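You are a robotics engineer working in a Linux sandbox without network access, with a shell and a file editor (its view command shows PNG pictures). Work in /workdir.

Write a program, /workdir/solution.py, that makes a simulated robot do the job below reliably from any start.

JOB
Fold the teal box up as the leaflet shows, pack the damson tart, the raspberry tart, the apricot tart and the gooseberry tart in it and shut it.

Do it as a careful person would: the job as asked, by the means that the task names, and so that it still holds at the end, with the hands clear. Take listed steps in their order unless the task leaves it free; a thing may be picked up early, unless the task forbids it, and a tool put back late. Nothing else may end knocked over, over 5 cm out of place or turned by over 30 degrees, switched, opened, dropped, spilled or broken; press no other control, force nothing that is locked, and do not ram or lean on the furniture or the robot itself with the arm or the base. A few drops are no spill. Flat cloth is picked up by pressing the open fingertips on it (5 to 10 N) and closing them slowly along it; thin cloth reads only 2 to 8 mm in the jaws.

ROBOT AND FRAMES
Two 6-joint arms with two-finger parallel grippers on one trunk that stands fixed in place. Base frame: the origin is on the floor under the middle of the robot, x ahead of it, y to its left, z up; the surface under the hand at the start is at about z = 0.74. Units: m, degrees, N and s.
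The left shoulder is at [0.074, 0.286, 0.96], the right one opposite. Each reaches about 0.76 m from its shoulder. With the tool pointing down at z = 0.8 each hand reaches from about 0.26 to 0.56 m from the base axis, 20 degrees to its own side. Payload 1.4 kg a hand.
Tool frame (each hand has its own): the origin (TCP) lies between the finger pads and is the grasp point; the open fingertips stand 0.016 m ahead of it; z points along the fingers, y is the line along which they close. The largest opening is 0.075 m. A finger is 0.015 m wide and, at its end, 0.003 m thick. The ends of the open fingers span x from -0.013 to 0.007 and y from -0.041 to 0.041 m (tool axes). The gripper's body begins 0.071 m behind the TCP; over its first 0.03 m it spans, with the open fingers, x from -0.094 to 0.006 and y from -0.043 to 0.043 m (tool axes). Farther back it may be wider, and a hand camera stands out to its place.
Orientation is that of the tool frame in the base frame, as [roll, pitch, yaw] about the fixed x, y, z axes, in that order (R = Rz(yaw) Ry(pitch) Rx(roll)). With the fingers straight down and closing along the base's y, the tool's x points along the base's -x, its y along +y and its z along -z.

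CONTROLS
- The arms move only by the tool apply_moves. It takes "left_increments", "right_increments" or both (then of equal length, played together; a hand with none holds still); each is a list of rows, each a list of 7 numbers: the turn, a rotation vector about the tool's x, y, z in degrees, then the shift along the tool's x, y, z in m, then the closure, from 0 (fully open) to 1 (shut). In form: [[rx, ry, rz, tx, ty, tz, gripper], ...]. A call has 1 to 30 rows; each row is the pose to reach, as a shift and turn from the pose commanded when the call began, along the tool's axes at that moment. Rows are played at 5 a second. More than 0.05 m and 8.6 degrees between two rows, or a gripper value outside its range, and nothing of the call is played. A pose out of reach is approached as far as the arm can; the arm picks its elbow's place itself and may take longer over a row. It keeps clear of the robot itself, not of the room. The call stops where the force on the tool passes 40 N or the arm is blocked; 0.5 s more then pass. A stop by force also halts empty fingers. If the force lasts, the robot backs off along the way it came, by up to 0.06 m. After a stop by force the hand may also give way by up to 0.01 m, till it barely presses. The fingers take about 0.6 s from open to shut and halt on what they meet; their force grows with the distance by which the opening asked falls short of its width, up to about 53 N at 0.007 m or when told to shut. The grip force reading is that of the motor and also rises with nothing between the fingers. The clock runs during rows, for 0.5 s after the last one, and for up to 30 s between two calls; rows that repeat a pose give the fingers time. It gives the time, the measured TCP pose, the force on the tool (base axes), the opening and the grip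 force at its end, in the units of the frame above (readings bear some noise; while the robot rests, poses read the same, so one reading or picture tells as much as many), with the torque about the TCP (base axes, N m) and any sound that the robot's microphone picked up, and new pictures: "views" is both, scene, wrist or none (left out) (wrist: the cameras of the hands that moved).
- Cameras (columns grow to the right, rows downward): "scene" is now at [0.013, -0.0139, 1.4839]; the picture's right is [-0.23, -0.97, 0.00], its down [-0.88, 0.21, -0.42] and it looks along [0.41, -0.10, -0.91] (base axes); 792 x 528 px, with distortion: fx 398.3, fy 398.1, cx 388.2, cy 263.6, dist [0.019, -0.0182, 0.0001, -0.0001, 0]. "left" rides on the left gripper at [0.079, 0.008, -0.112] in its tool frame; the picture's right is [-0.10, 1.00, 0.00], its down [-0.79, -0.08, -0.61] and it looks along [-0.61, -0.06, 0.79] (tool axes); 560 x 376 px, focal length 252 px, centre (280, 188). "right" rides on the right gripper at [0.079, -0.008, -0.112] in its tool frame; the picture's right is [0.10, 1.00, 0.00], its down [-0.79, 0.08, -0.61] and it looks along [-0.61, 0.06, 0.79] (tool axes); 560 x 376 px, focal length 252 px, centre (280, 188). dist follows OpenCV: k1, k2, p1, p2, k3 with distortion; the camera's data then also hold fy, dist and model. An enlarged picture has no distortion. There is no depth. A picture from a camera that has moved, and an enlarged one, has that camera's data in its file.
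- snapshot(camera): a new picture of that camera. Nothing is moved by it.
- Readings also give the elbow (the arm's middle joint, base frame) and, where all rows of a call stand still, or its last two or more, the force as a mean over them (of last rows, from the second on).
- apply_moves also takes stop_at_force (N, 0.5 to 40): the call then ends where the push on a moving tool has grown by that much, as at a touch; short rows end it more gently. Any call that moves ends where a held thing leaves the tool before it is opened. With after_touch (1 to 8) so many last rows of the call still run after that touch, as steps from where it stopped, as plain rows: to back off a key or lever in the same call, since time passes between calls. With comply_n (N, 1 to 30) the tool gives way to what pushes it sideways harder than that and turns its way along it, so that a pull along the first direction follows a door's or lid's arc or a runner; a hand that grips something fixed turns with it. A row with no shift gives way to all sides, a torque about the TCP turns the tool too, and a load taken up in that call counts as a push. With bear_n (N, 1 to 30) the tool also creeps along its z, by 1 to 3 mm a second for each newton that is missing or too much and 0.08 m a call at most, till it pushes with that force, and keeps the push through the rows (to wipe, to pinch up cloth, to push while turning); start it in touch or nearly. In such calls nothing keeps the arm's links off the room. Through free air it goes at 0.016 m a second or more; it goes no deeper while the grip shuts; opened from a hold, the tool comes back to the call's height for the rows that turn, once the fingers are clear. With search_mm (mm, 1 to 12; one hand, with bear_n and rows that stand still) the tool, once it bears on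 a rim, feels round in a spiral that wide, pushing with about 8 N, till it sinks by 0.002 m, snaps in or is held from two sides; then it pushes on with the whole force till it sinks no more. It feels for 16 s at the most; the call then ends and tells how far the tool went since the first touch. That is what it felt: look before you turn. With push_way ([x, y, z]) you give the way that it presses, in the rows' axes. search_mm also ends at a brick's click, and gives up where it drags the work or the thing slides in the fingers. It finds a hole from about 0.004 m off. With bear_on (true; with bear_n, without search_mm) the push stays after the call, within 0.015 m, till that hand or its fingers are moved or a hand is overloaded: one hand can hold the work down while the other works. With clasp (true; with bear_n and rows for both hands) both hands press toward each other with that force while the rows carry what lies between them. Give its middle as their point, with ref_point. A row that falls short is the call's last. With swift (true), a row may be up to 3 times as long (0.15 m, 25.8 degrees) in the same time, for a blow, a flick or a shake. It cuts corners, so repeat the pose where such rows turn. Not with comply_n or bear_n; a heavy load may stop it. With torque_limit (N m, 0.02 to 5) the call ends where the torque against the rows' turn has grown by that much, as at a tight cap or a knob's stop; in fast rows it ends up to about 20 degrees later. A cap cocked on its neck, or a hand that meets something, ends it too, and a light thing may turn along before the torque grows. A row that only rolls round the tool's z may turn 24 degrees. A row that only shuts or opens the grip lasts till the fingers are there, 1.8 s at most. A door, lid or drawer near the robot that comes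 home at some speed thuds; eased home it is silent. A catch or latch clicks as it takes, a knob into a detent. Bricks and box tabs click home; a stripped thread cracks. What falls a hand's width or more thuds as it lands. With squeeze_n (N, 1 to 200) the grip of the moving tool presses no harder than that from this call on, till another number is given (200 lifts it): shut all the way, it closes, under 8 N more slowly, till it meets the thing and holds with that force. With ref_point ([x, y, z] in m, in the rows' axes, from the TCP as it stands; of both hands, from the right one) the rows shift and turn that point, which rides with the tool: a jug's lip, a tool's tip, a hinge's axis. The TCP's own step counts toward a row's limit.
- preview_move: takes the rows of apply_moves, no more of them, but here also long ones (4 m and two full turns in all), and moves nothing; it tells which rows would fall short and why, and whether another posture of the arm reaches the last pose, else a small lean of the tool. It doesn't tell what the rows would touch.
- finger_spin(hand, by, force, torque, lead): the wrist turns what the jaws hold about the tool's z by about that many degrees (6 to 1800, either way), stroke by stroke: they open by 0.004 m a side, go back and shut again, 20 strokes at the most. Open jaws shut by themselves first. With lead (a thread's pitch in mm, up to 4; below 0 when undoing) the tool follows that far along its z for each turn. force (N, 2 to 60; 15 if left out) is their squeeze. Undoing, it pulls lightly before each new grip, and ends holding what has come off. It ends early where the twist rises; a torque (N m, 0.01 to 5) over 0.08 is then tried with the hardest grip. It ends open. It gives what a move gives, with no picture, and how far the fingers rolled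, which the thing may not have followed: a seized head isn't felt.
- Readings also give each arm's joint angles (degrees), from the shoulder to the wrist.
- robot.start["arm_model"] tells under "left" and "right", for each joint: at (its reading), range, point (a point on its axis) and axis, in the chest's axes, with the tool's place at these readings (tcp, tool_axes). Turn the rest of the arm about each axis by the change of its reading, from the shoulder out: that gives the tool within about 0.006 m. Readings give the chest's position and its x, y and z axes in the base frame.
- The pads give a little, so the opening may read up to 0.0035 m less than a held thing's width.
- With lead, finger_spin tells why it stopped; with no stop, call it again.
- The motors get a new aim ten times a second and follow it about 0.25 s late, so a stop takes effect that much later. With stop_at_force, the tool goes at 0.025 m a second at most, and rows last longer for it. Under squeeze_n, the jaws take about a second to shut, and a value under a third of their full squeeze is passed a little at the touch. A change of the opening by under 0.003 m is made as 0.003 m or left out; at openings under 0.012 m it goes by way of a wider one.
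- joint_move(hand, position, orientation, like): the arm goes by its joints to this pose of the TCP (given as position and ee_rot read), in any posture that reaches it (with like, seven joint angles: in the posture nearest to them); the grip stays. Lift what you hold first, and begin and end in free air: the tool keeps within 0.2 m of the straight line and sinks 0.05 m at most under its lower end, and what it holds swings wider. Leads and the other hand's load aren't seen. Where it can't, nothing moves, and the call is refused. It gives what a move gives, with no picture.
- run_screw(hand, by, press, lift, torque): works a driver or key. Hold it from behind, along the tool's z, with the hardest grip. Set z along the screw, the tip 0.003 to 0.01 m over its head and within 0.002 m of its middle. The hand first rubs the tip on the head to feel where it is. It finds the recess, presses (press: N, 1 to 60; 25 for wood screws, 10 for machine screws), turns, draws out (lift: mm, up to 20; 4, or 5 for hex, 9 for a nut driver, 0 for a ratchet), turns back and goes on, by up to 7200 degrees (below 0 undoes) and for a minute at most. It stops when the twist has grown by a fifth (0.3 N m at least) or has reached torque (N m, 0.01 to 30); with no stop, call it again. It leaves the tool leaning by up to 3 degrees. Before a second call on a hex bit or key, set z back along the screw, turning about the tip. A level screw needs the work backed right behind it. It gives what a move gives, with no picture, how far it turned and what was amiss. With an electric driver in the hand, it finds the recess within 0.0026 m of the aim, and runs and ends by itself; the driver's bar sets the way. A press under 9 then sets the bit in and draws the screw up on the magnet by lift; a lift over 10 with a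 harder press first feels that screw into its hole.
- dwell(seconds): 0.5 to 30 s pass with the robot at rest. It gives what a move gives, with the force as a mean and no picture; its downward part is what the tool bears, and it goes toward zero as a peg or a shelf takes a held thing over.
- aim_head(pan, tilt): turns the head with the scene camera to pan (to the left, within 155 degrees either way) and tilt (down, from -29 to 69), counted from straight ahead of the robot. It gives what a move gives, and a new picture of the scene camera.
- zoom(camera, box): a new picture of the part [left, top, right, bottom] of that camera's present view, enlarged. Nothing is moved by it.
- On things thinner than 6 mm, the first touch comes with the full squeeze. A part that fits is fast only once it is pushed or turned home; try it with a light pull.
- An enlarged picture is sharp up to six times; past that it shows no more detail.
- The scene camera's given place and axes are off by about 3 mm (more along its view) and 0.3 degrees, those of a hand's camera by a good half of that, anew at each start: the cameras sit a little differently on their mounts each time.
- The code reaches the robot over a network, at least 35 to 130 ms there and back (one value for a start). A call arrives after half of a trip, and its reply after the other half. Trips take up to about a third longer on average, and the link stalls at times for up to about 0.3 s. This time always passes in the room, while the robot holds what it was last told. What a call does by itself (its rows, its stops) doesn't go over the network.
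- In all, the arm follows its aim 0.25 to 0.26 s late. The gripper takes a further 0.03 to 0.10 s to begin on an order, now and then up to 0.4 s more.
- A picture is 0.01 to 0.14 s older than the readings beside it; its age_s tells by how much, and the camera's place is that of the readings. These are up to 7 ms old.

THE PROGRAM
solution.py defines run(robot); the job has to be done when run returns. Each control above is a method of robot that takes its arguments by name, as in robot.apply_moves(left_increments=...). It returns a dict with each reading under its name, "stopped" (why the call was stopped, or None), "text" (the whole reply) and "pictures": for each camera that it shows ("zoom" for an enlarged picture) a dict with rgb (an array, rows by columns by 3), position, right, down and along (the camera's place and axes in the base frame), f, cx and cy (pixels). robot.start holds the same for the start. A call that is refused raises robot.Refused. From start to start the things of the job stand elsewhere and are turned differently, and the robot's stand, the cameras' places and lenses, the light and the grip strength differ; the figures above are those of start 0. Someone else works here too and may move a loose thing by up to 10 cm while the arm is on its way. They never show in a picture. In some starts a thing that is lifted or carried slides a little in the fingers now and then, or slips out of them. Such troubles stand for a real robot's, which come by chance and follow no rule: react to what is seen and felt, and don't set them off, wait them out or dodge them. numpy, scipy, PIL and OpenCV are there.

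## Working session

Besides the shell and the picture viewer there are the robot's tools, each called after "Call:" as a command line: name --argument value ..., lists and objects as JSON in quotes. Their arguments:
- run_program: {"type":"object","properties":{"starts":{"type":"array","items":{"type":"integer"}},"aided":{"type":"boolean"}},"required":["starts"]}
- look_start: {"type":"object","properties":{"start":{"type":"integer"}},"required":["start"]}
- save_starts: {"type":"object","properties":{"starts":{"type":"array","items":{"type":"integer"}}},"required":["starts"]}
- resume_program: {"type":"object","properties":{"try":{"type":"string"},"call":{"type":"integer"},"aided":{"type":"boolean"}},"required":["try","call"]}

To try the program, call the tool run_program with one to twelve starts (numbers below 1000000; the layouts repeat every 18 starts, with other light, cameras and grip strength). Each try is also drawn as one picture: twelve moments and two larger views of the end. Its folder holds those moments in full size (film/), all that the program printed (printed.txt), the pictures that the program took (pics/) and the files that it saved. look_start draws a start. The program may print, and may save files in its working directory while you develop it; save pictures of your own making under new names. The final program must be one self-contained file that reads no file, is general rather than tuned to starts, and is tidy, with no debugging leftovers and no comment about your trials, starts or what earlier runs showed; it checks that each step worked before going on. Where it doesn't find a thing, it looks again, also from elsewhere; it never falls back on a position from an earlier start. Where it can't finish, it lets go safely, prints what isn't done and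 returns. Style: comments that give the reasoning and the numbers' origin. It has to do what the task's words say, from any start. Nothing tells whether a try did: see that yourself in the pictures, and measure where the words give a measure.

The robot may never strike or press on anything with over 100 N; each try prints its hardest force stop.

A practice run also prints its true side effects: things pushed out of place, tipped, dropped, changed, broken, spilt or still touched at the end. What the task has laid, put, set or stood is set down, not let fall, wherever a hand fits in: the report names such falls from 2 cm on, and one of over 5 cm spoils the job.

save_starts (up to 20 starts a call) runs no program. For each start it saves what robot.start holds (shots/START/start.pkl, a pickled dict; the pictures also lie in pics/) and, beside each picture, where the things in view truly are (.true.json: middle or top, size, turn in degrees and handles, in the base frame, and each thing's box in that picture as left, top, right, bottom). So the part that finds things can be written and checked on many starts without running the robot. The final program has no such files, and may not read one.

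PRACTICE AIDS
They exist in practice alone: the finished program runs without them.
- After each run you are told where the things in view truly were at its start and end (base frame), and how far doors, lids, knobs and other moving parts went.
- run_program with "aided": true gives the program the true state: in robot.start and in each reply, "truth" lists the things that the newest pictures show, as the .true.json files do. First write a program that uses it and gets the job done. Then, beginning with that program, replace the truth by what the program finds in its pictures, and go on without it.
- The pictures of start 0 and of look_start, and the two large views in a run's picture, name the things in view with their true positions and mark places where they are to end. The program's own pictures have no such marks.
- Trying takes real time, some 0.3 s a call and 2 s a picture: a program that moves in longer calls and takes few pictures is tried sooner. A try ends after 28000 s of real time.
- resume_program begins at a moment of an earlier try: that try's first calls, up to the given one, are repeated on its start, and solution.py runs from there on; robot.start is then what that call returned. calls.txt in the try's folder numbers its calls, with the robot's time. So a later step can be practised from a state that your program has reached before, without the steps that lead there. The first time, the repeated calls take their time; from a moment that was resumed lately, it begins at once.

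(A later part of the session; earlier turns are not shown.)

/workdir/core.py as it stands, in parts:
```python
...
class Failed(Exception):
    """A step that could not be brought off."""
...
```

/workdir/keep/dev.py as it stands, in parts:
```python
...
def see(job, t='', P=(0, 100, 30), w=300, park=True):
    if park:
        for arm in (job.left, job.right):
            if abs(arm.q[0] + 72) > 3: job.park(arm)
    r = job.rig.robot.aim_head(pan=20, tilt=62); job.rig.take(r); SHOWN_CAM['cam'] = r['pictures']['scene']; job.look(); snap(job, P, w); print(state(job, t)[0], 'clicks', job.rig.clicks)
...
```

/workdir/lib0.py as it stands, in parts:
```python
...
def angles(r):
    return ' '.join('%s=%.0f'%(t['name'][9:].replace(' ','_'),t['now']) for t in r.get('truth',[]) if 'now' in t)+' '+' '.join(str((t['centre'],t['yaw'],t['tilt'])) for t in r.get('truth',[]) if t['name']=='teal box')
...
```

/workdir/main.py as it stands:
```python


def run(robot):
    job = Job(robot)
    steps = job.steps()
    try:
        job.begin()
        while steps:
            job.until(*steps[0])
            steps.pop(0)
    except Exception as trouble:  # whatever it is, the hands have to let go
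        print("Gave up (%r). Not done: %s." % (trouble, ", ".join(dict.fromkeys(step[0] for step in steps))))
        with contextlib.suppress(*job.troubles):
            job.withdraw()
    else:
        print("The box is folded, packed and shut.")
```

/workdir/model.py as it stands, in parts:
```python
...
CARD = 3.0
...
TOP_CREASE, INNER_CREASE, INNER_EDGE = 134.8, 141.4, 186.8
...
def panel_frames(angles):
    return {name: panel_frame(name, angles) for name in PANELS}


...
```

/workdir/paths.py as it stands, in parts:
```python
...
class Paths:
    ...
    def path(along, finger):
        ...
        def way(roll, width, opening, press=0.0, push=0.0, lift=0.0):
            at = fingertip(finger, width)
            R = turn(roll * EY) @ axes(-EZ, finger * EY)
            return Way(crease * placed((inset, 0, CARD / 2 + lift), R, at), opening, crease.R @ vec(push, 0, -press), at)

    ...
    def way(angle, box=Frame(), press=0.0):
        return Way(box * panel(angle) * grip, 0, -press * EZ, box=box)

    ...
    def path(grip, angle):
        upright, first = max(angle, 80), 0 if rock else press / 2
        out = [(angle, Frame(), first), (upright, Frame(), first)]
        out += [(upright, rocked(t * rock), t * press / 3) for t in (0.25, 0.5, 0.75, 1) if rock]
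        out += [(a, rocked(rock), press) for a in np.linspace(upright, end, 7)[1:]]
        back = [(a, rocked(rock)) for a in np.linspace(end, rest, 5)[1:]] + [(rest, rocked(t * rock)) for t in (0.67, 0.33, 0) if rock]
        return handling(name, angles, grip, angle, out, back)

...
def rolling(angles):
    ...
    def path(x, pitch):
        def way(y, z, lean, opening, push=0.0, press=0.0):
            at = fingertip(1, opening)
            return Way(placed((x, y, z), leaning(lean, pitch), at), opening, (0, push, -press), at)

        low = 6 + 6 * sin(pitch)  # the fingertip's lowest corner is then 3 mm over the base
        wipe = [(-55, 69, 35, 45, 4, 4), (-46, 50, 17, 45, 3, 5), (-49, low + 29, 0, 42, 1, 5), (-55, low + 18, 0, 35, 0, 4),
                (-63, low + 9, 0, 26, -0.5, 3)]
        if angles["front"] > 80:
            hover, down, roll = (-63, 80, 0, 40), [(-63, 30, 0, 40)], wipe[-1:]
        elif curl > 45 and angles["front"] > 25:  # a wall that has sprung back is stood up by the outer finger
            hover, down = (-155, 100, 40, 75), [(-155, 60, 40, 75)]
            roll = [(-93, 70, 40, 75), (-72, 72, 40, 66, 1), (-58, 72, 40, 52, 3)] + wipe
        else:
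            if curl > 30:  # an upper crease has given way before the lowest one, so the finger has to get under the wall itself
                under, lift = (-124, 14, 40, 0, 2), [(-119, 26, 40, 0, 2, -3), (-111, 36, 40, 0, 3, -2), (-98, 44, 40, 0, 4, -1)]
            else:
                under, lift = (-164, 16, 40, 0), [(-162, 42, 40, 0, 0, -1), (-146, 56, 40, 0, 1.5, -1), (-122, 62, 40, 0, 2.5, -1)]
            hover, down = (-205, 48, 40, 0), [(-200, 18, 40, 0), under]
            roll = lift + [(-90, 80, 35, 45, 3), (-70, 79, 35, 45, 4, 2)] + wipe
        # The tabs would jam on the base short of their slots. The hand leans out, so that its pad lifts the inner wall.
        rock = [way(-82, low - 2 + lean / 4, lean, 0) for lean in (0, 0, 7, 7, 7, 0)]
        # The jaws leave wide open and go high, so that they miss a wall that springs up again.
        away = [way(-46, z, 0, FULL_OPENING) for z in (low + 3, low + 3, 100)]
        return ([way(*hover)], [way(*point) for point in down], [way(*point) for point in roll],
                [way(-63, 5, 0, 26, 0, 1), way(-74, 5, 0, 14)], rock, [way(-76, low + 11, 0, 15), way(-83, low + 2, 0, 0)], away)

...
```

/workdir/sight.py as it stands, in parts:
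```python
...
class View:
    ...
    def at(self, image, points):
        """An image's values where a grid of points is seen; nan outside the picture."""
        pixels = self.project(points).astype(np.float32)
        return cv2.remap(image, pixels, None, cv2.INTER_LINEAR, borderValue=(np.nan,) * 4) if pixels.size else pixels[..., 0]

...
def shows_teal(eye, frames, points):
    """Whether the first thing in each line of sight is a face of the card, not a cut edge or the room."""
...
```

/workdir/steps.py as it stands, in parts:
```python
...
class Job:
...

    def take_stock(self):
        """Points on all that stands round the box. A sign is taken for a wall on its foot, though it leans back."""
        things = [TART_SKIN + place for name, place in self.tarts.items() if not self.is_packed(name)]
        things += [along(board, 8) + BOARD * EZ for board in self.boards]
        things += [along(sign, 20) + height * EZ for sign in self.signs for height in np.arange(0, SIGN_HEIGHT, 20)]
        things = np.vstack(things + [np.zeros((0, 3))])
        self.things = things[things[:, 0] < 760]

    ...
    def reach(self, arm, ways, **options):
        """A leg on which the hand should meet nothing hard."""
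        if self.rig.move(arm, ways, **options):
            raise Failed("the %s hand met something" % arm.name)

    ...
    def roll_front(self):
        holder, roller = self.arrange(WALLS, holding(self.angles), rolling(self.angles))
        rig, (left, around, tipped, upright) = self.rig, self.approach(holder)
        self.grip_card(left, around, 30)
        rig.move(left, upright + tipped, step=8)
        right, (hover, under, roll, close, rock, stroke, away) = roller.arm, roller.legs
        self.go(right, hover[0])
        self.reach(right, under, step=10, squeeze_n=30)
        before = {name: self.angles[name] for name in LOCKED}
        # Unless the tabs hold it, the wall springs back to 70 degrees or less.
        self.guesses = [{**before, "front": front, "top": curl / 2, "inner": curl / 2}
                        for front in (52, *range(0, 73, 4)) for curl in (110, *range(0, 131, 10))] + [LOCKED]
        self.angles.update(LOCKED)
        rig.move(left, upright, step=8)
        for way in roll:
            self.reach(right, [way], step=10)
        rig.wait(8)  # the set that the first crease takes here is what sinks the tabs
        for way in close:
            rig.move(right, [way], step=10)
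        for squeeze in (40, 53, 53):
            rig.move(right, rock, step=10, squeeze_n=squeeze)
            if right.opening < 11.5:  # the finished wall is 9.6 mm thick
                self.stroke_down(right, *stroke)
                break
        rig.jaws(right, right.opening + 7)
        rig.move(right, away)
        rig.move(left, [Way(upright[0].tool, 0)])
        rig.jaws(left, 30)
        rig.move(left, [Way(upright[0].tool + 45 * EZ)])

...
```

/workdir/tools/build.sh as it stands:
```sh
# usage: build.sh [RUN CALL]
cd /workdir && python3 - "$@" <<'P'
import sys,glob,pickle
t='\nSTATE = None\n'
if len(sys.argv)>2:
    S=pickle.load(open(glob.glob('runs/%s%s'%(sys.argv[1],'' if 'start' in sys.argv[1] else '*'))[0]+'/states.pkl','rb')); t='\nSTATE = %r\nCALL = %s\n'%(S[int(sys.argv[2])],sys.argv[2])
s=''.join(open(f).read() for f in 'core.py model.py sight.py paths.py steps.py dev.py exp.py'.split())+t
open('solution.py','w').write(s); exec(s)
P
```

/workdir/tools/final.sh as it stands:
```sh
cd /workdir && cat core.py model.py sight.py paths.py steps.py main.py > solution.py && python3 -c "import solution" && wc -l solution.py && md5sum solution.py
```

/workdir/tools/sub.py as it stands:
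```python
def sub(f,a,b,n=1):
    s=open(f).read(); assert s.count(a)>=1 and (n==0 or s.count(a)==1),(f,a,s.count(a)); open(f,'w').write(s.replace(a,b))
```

```bash
cd /workdir && cat tools/sub.py && python3 - <<'E'
import sys; sys.path.insert(0,'tools')
from sub import sub
sub('paths.py','''        if angles["front"] > 80:
            hover, down, roll = (-63, 80, 0, 40), [(-63, 30, 0, 40)], wipe[-1:]
        elif curl > 45 and angles["front"] > 25:  # a wall that has sprung back is stood up by the outer finger
            hover, down = (-155, 100, 40, 75), [(-155, 60, 40, 75)]
            roll = [(-93, 70, 40, 75), (-72, 72, 40, 66, 1), (-58, 72, 40, 52, 3)] + wipe
        else:
            if curl > 30:  # an upper crease has given way before the lowest one, so the finger has to get under the wall itself
                under, lift = (-124, 14, 40, 0, 2), [(-119, 26, 40, 0, 2, -3), (-111, 36, 40, 0, 3, -2), (-98, 44, 40, 0, 4, -1)]
            else:
                under, lift = (-164, 16, 40, 0), [(-162, 42, 40, 0, 0, -1), (-146, 56, 40, 0, 1.5, -1), (-122, 62, 40, 0, 2.5, -1)]
            hover, down = (-205, 48, 40, 0), [(-200, 18, 40, 0), under]
            roll = lift + [(-90, 80, 35, 45, 3), (-70, 79, 35, 45, 4, 2)] + wipe
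''','''        # A wall that is curled already is stood up by the outer finger.
        hover, lift, roll = (-205, 48, 40, 0), [], [(-93, 70, 40, 75), (-72, 72, 40, 66, 1), (-58, 72, 40, 52, 3)] + wipe
        if angles["front"] > 80:
            hover, down, roll = (-63, 80, 0, 40), [(-63, 30, 0, 40)], wipe[-1:]
        elif angles["front"] > 25 and curl > 45:
            hover, down = (-155, 100, 40, 75), [(-155, 60, 40, 75)]
        elif angles["front"] <= 25 and curl > 18:  # the upper creases are the softer, so the finger has to get under the wall itself
            down = [(-200, 18, 40, 0), (-124, 14, 40, 0, 2)]
            roll = [(-119, 26, 40, 0, 2, -3), (-111, 36, 40, 0, 3, -2), (-99, 42, 40, 0, 4, -1), (-91, 43, 40, 0, 5)] + roll
        else:
            down = [(-200, 18, 40, 0), (-164, 16, 40, 0)]
            lift = [(-164, 50, 40, 0, 0, -1), (-148, 70, 40, 0, 1, -1), (-120, 76, 40, 0, 2)]
            roll = [(-90, 80, 35, 45, 3), (-70, 79, 35, 45, 4, 2)] + wipe
''')
sub('paths.py','''        return ([way(*hover)], [way(*point) for point in down], [way(*point) for point in roll],
''','''        return (*([way(*point) for point in leg] for leg in ([hover], down, lift, roll)),
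''')
sub('steps.py','''(hover, under, roll, close, rock, stroke, away) = roller.arm''','''(hover, under, lift, roll, close, rock, stroke, away) = roller.arm''')
sub('steps.py','''        for way in roll:
            self.reach(right, [way], step=10)
''','''        for way in lift + roll:
            self.reach(right, [way], step=10)
            if way in lift[-1:] and self.front_lies():
                raise Failed("the front wall hasn't come up")
''')
sub('steps.py','''    def take_stock(self):
''','''    def front_lies(self):
        """Whether there still is card where the front wall lay, as far as a wall that is half up would let the head see."""
        points = self.box([(x, 10 - TOP_CREASE, CARD) for x in range(-70, 71, 5)])
        view = self.head.view(points)
        hidden = shows_teal(view.frame.p, {name: self.box * frame for name, frame in panel_frames({"front": 55}).items()}, points)
        return (view.at(view.teal, points[~hidden, None]) > 0.7).sum() > 3

    def take_stock(self):
''')
E
sh tools/build.sh 120_start148 425
```

```text
def sub(f,a,b,n=1):
    s=open(f).read(); assert s.count(a)>=1 and (n==0 or s.count(a)==1),(f,a,s.count(a)); open(f,'w').write(s.replace(a,b))
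```

Call:
resume_program --try "120_start148" --call 425 --aided true

```text
start 148: the program ran to its end; ended at 1192 s after 94 calls; force stops 0; side effects: none; picture: runs/136_start148/film.png
truly, at the start (base frame, m): teal box middle [0.325, 0.297, 0.741], turned 14.0 degrees; damson tart middle [0.512, -0.078, 0.761], turned -174.0 degrees; teal box inside top [0.324, 0.298, 0.743], turned 14.0 degrees; raspberry tart middle [0.429, -0.087, 0.761], turned -151.0 degrees; apricot tart middle [0.522, -0.167, 0.761], turned -128.0 degrees; gooseberry tart middle [0.438, -0.176, 0.761], turned -105.0 degrees; teal box front wall middle [0.352, 0.189, 0.741], turned to -0.0 degrees (shut 90.0, open 0.0); teal box wall top middle [0.358, 0.163, 0.741], turned to -0.0 degrees (shut 90.0, open 0.0); teal box inner wall middle [0.365, 0.136, 0.741], turned to 0.0 degrees (shut 90.0, open 0.0); teal box left front ear middle [0.25, 0.162, 0.741], turned to -0.0 degrees (shut 90.0, open 0.0); teal box right front ear middle [0.454, 0.213, 0.741], turned to -0.0 degrees (shut 90.0, open 0.0); teal box left side middle [0.222, 0.271, 0.741], turned to 0.0 degrees (shut 90.0, open 0.0); teal box right side middle [0.427, 0.322, 0.741], turned to 0.0 degrees (shut 90.0, open 0.0); teal box back wall middle [0.298, 0.404, 0.741], turned to -0.0 degrees (shut 90.0, open 0.0); teal box left back ear middle [0.195, 0.378, 0.741], turned to 0.0 degrees (shut 90.0, open 0.0); cooling board middle [0.475, -0.127, 0.746], turned -174.0 degrees
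truly, at the end (base frame, m): teal box middle [0.364, 0.246, 0.742], turned 2.0 degrees; damson tart middle [0.512, -0.078, 0.761], turned -174.0 degrees; teal box inside top [0.364, 0.247, 0.743], turned 2.0 degrees; raspberry tart middle [0.429, -0.087, 0.761], turned -151.0 degrees; apricot tart middle [0.522, -0.167, 0.761], turned -128.0 degrees; gooseberry tart middle [0.438, -0.176, 0.761], turned -105.0 degrees; teal box left lid wing middle [0.261, 0.462, 0.742], turned to 0.5 degrees (shut 90.0, open 0.0); teal box lid flap middle [0.353, 0.563, 0.742], turned to 0.0 degrees (shut 90.0, open 0.0); teal box lid middle [0.357, 0.462, 0.741], turned to 0.0 degrees (shut 90.0, open 0.0); teal box left back ear middle [0.279, 0.353, 0.765], turned to 0.1 degrees (shut 90.0, open 0.0); wooden peg middle [0.3, -0.92, 0.748], turned -75.0 degrees; teal box back wall middle [0.36, 0.356, 0.742], turned to -0.0 degrees (shut 90.0, open 0.0); teal box right lid wing middle [0.452, 0.468, 0.742], turned to 0.8 degrees (shut 90.0, open 0.0)
truly, parts that move: teal box front wall turns from 90 (shut) to 0 (open) degrees: -0 at the start, -0 to 90.7 on the way, 89.5 at the end; teal box wall top turns from 90 (shut) to 0 (open) degrees: -0 at the start, -0 to 97.1 on the way, 80.6 at the end; teal box inner wall turns from 90 (shut) to 0 (open) degrees: 0 at the start, -0.8 to 105.9 on the way, 98.4 at the end; teal box left front ear turns from 90 (shut) to 0 (open) degrees: -0 at the start, -0 to 94.8 on the way, 89.6 at the end; teal box right front ear turns from 90 (shut) to 0 (open) degrees: -0 at the start, -0 to 109 on the way, 89.6 at the end; teal box left side turns from 90 (shut) to 0 (open) degrees: 0 at the start, 0 to 90.7 on the way, 89.9 at the end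; teal box right side turns from 90 (shut) to 0 (open) degrees: 0 at the start, 0 to 91.8 on the way, 88.7 at the end; teal box back wall turns from 90 (shut) to 0 (open) degrees: -0 at the start, -0.4 to 2.6 on the way, -0 at the end
#431 s97 (364 245 2) sideR=78 fearR=84 sideL=78 fearL=73
  roll_front l8 r4
   [-169.   13.] [-5. -3.] o0 1 0 0 72 84 c 0
   [-172.   42.] [-8. -8.] o0 13 14 12 73 84 c 0
   [-156.   62.] [-8. -8.] o0 16 32 13 74 84 c 0
   [-116.   79.] [4. 3.] o0 2 30 -1 74 84 c 0
roll: the front wall hasn't come up
#461 s97 (365 247 2) top=17 inner=14
  roll_front l8 r4
   [-120.   19.] [4. 5.] o0 4 54 6 74 84 c 0
   [-126.   21.] [-7. -5.] o0 18 51 5 75 84 c 0
   [-124.   25.] [-13. -11.] o0 22 49 5 76 84 c 0
   [-100.   41.] [-1. -1.] o0 60 31 2 88 84 c 0
   [-87.  47.] [4. 4.] o0 80 31 2 89 87 c 0
   [-95.  67.] [-2. -3.] o75 68 32 1 88 87 c 0
   [-74.  72.] [-2. -0.] o66 83 36 1 89 88 c 0
   [-53.  78.] [5. 6.] o51 90 41 3 90 98 c 0
   [-50.  71.] [5. 2.] o46 90 49 5 90 101 c 0
   [-40.  49.] [ 6. -1.] o46 91 83 11 93 109 c 0
   [-42.  44.] [7. 5.] o42 91 88 12 92 108 c 0
   [-45.  41.] [10. 14.] o37 91 86 15 92 108 c 0
   [-55.  37.] [ 8. 19.] o28 91 67 52 95 104 c 0
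   [-55.   9.] [8. 4.] o26 89 97 61 90 90 c 0
   [-64.   9.] [10.  4.] o17 89 77 91 90 90 c 0
   [-85.   8.] [-3.  1.] o9 90 74 106 90 90 c 0
   [-47.  98.] [-1. -2.] o75 90 81 98 90 90 c 2
#519 s98 (366 247 2) front=90 clicks 2
END calls 519 real 243s
```

```bash
cd /workdir && mkdir -p keep/c19 && cp core.py model.py sight.py paths.py steps.py main.py keep/c19/ && python3 - <<'E'
import sys; sys.path.insert(0,'tools')
from sub import sub
sub('paths.py','''        # A wall that is curled already is stood up by the outer finger.
        hover, lift, roll = (-205, 48, 40, 0), [], [(-93, 70, 40, 75), (-72, 72, 40, 66, 1), (-58, 72, 40, 52, 3)] + wipe
''','''        hover, lift, roll = (-205, 48, 40, 0), [], [(-90, 80, 35, 45, 3), (-70, 79, 35, 45, 4, 2)] + wipe
''')
sub('paths.py','''        elif angles["front"] > 25 and curl > 45:
            hover, down = (-155, 100, 40, 75), [(-155, 60, 40, 75)]
''','''        elif angles["front"] > 25 and curl > 45:  # a wall that has sprung back is stood up by the outer finger
            hover, down = (-155, 100, 40, 75), [(-155, 60, 40, 75)]
            roll = [(-93, 70, 40, 75), (-72, 72, 40, 66, 1), (-58, 72, 40, 52, 3)] + wipe
''')
sub('paths.py','''(-99, 42, 40, 0, 4, -1), (-91, 43, 40, 0, 5)] + roll
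''','''(-99, 42, 40, 0, 4, -1), (-91, 43, 40, 0, 5),
                    (-102, 78, 35, 45, 1)] + roll
''')
sub('paths.py','''            roll = [(-90, 80, 35, 45, 3), (-70, 79, 35, 45, 4, 2)] + wipe
        # The tabs''','''        # The tabs''')
E
sed -n '/^def rolling/,/^def pressing/p' paths.py; sh tools/build.sh 120_start148 425
```

```text
def rolling(angles):
    """Lift the front wall against the ears, wipe the inner wall over them, squeeze it to the front wall and stroke it down.

    The front wall has to stand upright before the inner wall meets the ears, or it drags them along. The wipe keeps
    37 mm from the creases: nearer, it jams on the ears; past the wall's edge, it bends only one crease of the two,
    and the tabs stay too high. The points are the inner fingertip's y and z, the lean, the opening, the push and the press.
    """
    curl = angles["top"] + angles["inner"]

    def path(x, pitch):
        def way(y, z, lean, opening, push=0.0, press=0.0):
            at = fingertip(1, opening)
            return Way(placed((x, y, z), leaning(lean, pitch), at), opening, (0, push, -press), at)

        low = 6 + 6 * sin(pitch)  # the fingertip's lowest corner is then 3 mm over the base
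        wipe = [(-55, 69, 35, 45, 4, 4), (-46, 50, 17, 45, 3, 5), (-49, low + 29, 0, 42, 1, 5), (-55, low + 18, 0, 35, 0, 4),
                (-63, low + 9, 0, 26, -0.5, 3)]
        hover, lift, roll = (-205, 48, 40, 0), [], [(-90, 80, 35, 45, 3), (-70, 79, 35, 45, 4, 2)] + wipe
        if angles["front"] > 80:
            hover, down, roll = (-63, 80, 0, 40), [(-63, 30, 0, 40)], wipe[-1:]
        elif angles["front"] > 25 and curl > 45:  # a wall that has sprung back is stood up by the outer finger
            hover, down = (-155, 100, 40, 75), [(-155, 60, 40, 75)]
            roll = [(-93, 70, 40, 75), (-72, 72, 40, 66, 1), (-58, 72, 40, 52, 3)] + wipe
        elif angles["front"] <= 25 and curl > 18:  # the upper creases are the softer, so the finger has to get under the wall itself
            down = [(-200, 18, 40, 0), (-124, 14, 40, 0, 2)]
            roll = [(-119, 26, 40, 0, 2, -3), (-111, 36, 40, 0, 3, -2), (-99, 42, 40, 0, 4, -1), (-91, 43, 40, 0, 5),
                    (-102, 78, 35, 45, 1)] + roll
        else:
            down = [(-200, 18, 40, 0), (-164, 16, 40, 0)]
            lift = [(-164, 50, 40, 0, 0, -1), (-148, 70, 40, 0, 1, -1), (-120, 76, 40, 0, 2)]
        # The tabs would jam on the base short of their slots. The hand leans out, so that its pad lifts the inner wall.
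        rock = [way(-82, low - 2 + lean / 4, lean, 0) for lean in (0, 0, 7, 7, 7, 0)]
        # The jaws leave wide open and go high, so that they miss a wall that springs up again.
        away = [way(-46, z, 0, FULL_OPENING) for z in (low + 3, low + 3, 100)]
        return (*([way(*point) for point in leg] for leg in ([hover], down, lift, roll)),
                [way(-63, 5, 0, 26, 0, 1), way(-74, 5, 0, 14)], rock, [way(-76, low + 11, 0, 15), way(-83, low + 2, 0, 0)], away)

    return Paths(("right",), [(pitch / 10 - x / 15, path(x, pitch)) for x in (0, -20) for pitch in (0, 15, 25, 35, 42)],
                 angles, FRONT_PANELS + ("base",))


def pressing(angles, force, hand, y=3.5 - END_CREASE):
```

Call:
resume_program --try "120_start148" --call 425 --aided true

```text
start 148: the program ran to its end; ended at 1194 s after 94 calls; force stops 0; side effects: none; picture: runs/137_start148/film.png
truly, at the start (base frame, m): teal box middle [0.325, 0.297, 0.741], turned 14.0 degrees; damson tart middle [0.512, -0.078, 0.761], turned -174.0 degrees; teal box inside top [0.324, 0.298, 0.743], turned 14.0 degrees; raspberry tart middle [0.429, -0.087, 0.761], turned -151.0 degrees; apricot tart middle [0.522, -0.167, 0.761], turned -128.0 degrees; gooseberry tart middle [0.438, -0.176, 0.761], turned -105.0 degrees; teal box front wall middle [0.352, 0.189, 0.741], turned to -0.0 degrees (shut 90.0, open 0.0); teal box wall top middle [0.358, 0.163, 0.741], turned to -0.0 degrees (shut 90.0, open 0.0); teal box inner wall middle [0.365, 0.136, 0.741], turned to 0.0 degrees (shut 90.0, open 0.0); teal box left front ear middle [0.25, 0.162, 0.741], turned to -0.0 degrees (shut 90.0, open 0.0); teal box right front ear middle [0.454, 0.213, 0.741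], turned to -0.0 degrees (shut 90.0, open 0.0); teal box left side middle [0.222, 0.271, 0.741], turned to 0.0 degrees (shut 90.0, open 0.0); teal box right side middle [0.427, 0.322, 0.741], turned to 0.0 degrees (shut 90.0, open 0.0); teal box back wall middle [0.298, 0.404, 0.741], turned to -0.0 degrees (shut 90.0, open 0.0); teal box left back ear middle [0.195, 0.378, 0.741], turned to 0.0 degrees (shut 90.0, open 0.0); cooling board middle [0.475, -0.127, 0.746], turned -174.0 degrees
truly, at the end (base frame, m): teal box middle [0.364, 0.247, 0.742], turned 2.0 degrees; damson tart middle [0.512, -0.078, 0.761], turned -174.0 degrees; teal box inside top [0.364, 0.248, 0.743], turned 2.0 degrees; raspberry tart middle [0.429, -0.087, 0.761], turned -151.0 degrees; apricot tart middle [0.522, -0.167, 0.761], turned -128.0 degrees; gooseberry tart middle [0.438, -0.176, 0.761], turned -105.0 degrees; teal box left lid wing middle [0.26, 0.463, 0.742], turned to 0.7 degrees (shut 90.0, open 0.0); teal box lid flap middle [0.352, 0.564, 0.742], turned to 0.0 degrees (shut 90.0, open 0.0); teal box lid middle [0.356, 0.463, 0.741], turned to 0.0 degrees (shut 90.0, open 0.0); teal box left back ear middle [0.278, 0.354, 0.765], turned to 0.0 degrees (shut 90.0, open 0.0); wooden peg middle [0.3, -0.92, 0.748], turned -75.0 degrees; teal box back wall middle [0.36, 0.357, 0.741], turned to -0.0 degrees (shut 90.0, open 0.0); teal box right lid wing middle [0.451, 0.47, 0.742], turned to 0.8 degrees (shut 90.0, open 0.0)
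truly, parts that move: teal box front wall turns from 90 (shut) to 0 (open) degrees: -0 at the start, -0 to 90.8 on the way, 89.5 at the end; teal box wall top turns from 90 (shut) to 0 (open) degrees: -0 at the start, -0 to 97 on the way, 81 at the end; teal box inner wall turns from 90 (shut) to 0 (open) degrees: 0 at the start, -0.9 to 105.8 on the way, 98.1 at the end; teal box left front ear turns from 90 (shut) to 0 (open) degrees: -0 at the start, -0 to 95.8 on the way, 89.6 at the end; teal box right front ear turns from 90 (shut) to 0 (open) degrees: -0 at the start, -0 to 108.6 on the way, 89.6 at the end; teal box left side turns from 90 (shut) to 0 (open) degrees: 0 at the start, 0 to 90.1 on the way, 90 at the end; teal box right side turns from 90 (shut) to 0 (open) degrees: 0 at the start, 0 to 91.7 on the way, 88.7 at the end; teal box back wall turns from 90 (shut) to 0 (open) degrees: -0 at the start, -0.2 to 2.4 on the way, -0 at the end
#431 s97 (364 245 2) sideR=78 fearR=84 sideL=78 fearL=73
  roll_front l8 r4
   [-169.   13.] [-5. -3.] o0 1 0 0 72 84 c 0
   [-171.   43.] [-7. -7.] o0 14 15 13 73 84 c 0
   [-155.   62.] [-7. -8.] o0 16 34 14 74 84 c 0
   [-118.   77.] [2. 1.] o0 0 24 -1 74 84 c 0
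roll: the front wall hasn't come up
#461 s97 (365 248 2) top=14 inner=11
  roll_front l8 r4
   [-121.   18.] [3. 4.] o0 5 49 8 74 84 c 0
   [-125.   21.] [-6. -5.] o0 20 47 7 75 84 c 0
   [-122.   26.] [-11. -10.] o0 24 45 6 76 84 c 0
   [-100.   41.] [-1. -1.] o0 60 25 1 88 84 c 0
   [-88.  46.] [3. 3.] o0 78 25 1 89 86 c 0
   [-101.   77.] [ 1. -1.] o45 66 26 1 88 87 c 0
   [-85.  84.] [5. 4.] o45 73 31 2 89 87 c 0
   [-65.  81.] [5. 2.] o45 86 35 3 89 89 c 0
   [-52.  68.] [ 3. -1.] o45 91 50 8 90 102 c 0
   [-41.  49.] [ 5. -1.] o45 91 83 11 96 109 c 0
   [-41.  43.] [8. 5.] o41 91 88 12 96 108 c 0
   [-46.  41.] [ 9. 13.] o37 91 86 17 96 107 c 0
   [-57.  20.] [6. 1.] o26 89 97 56 90 90 c 0
   [-56.  10.] [7. 5.] o26 89 97 61 90 90 c 0
   [-66.  10.] [8. 5.] o16 89 74 96 90 90 c 0
   [-84.   9.] [-2.  2.] o9 90 74 106 90 90 c 0
   [-47.  98.] [-1. -2.] o75 90 81 98 90 90 c 2
#519 s98 (366 248 2) front=90 clicks 2
END calls 519 real 237s
```

```bash
cd /workdir && cp keep/c19/paths.py paths.py && cat tools/sims.sh && export OMP_NUM_THREADS=1 OPENBLAS_NUM_THREADS=1 && (time timeout 550 sh tools/sims.sh 4 7 10 13) 2>&1 | tail -20; sh tools/final.sh
```

```text
export OMP_NUM_THREADS=1 OPENBLAS_NUM_THREADS=1; cd /workdir; echo ${@:-$(seq 0 17)} | xargs -n1 -P2 python3 tools/sim.py 2>&1
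  File "<string>", line 913, in view
TypeError: 'NoneType' object is not subscriptable
Traceback (most recent call last):
  File "/workdir/tools/sim.py", line 73, in <module>
    for n in sys.argv[1:]: sim(int(n),int(os.environ.get('SEED',0)),float(os.environ.get('SHOVE',0)))
                           ~~~^^^^^^^^^^^^^^^^^^^^^^^^^^^^^^^^^^^^^^^^^^^^^^^^^^^^^^^^^^^^^^^^^^^^^^^
  File "/workdir/tools/sim.py", line 69, in sim
    job.until(*st,tries=5)
    ~~~~~~~~~^^^^^^^^^^^^^
  File "<string>", line 1723, in until
  File "<string>", line 1709, in attempt
  File "<string>", line 1961, in lock_front
  File "<string>", line 1929, in roll_front
  File "<string>", line 1606, in front_lies
  File "<string>", line 913, in view
TypeError: 'NoneType' object is not subscriptable

real	0m31.669s
user	0m55.099s
sys	0m0.184s
2109 solution.py
fef6499e4822aac3bd40db6bcfa1c83f  solution.py
```

```bash
cd /workdir && grep -n "box_moved" tools/sim.py; sed -i 's/job.box_moved *= */job.front_lies=job.box_moved=/' tools/sim.py; grep -n "box_moved" tools/sim.py; (time timeout 550 sh tools/sims.sh 4 7 10 13) 2>&1 | tail -20
```

```text
56:    job.box_moved=lambda:False; job.hand_view=lambda arm:None; job.find_tart=lambda v,name,near:near
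56:    job.front_lies=job.box_moved=lambda:False; job.hand_view=lambda arm:None; job.find_tart=lambda v,name,near:near
7  31s |sideL ~(423 169 -16) l8 l6 >(358 239 10) l6 |sideR l8 >(362 180 35) l3 l6 |fearL >(361 240 10) l8 |fearR l6 |front l8,r4 l8 |bearR r6,l6 |bearL r6,l8 |wingL l8 |wingR l8 |back l4 |wingR >(330 401 -24) l3 |wingL >(445 210 21) >(501 132 40) l3 |flap l7 |damso >(420 120 14) r3 |raspb r3 |apric r3 |goose r3 |lid r8,l8
4  52s |sideL l3 NO ~(380 295 14) >(398 241 14) l1 l4 |sideR >(362 239 10) l8 >(331 221 40) l4 l6 |fearL >(359 243 10) l8 |fearR l6 |front l8,r4 l8 |bearR r6,l6 |bearL r6,l7 |wingL l7 |wingR l8 |back l4 |wingR >(289 442 -10) l1 |wingL >(300 403 -25) l5 |flap >(418 137 15) l6 |damso r1 |raspb r2 |apric r2 |goose r3 |lid r7,l8
10  32s |sideL ~(371 326 18) l8 >(401 202 20) l6 l6 |sideR l7 >(350 221 35) l3 l6 |fearL >(361 238 10) l8 |fearR >(350 219 5) l6 |front l8,r6 l8 |bearR r6,l6 |bearL r6,l6 |wingL l7 |wingR l8 |back >(360 239 15) l5 |wingR >(299 400 -25) l3 |wingL l6 |flap >(420 141 15) l6 |damso r2 |raspb r2 |apric r2 |goose r3 |lid r7,l8
13  31s |sideL l8 l6 l5 |sideR >(360 242 10) l8 >(339 199 31) l4 l6 |fearL >(359 241 10) l8 |fearR >(361 242 5) l6 |front l8,r4 l8 |bearR r6,l6 |bearL r6,l8 |wingL l8 |wingR l8 |back l5 |wingR >(302 401 -20) l2 |wingL >(318 380 -19) l6 |flap >(420 140 15) l6 |damso r1 |raspb r2 |apric r2 |goose r2 |lid r8,l8

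real	1m23.820s
user	2m26.485s
sys	0m0.173s
```

```bash
cd /workdir && sh tools/final.sh && mkdir -p keep/final4 && cp core.py model.py sight.py paths.py steps.py main.py solution.py keep/final4/
```

```text
2109 solution.py
fef6499e4822aac3bd40db6bcfa1c83f  solution.py
```

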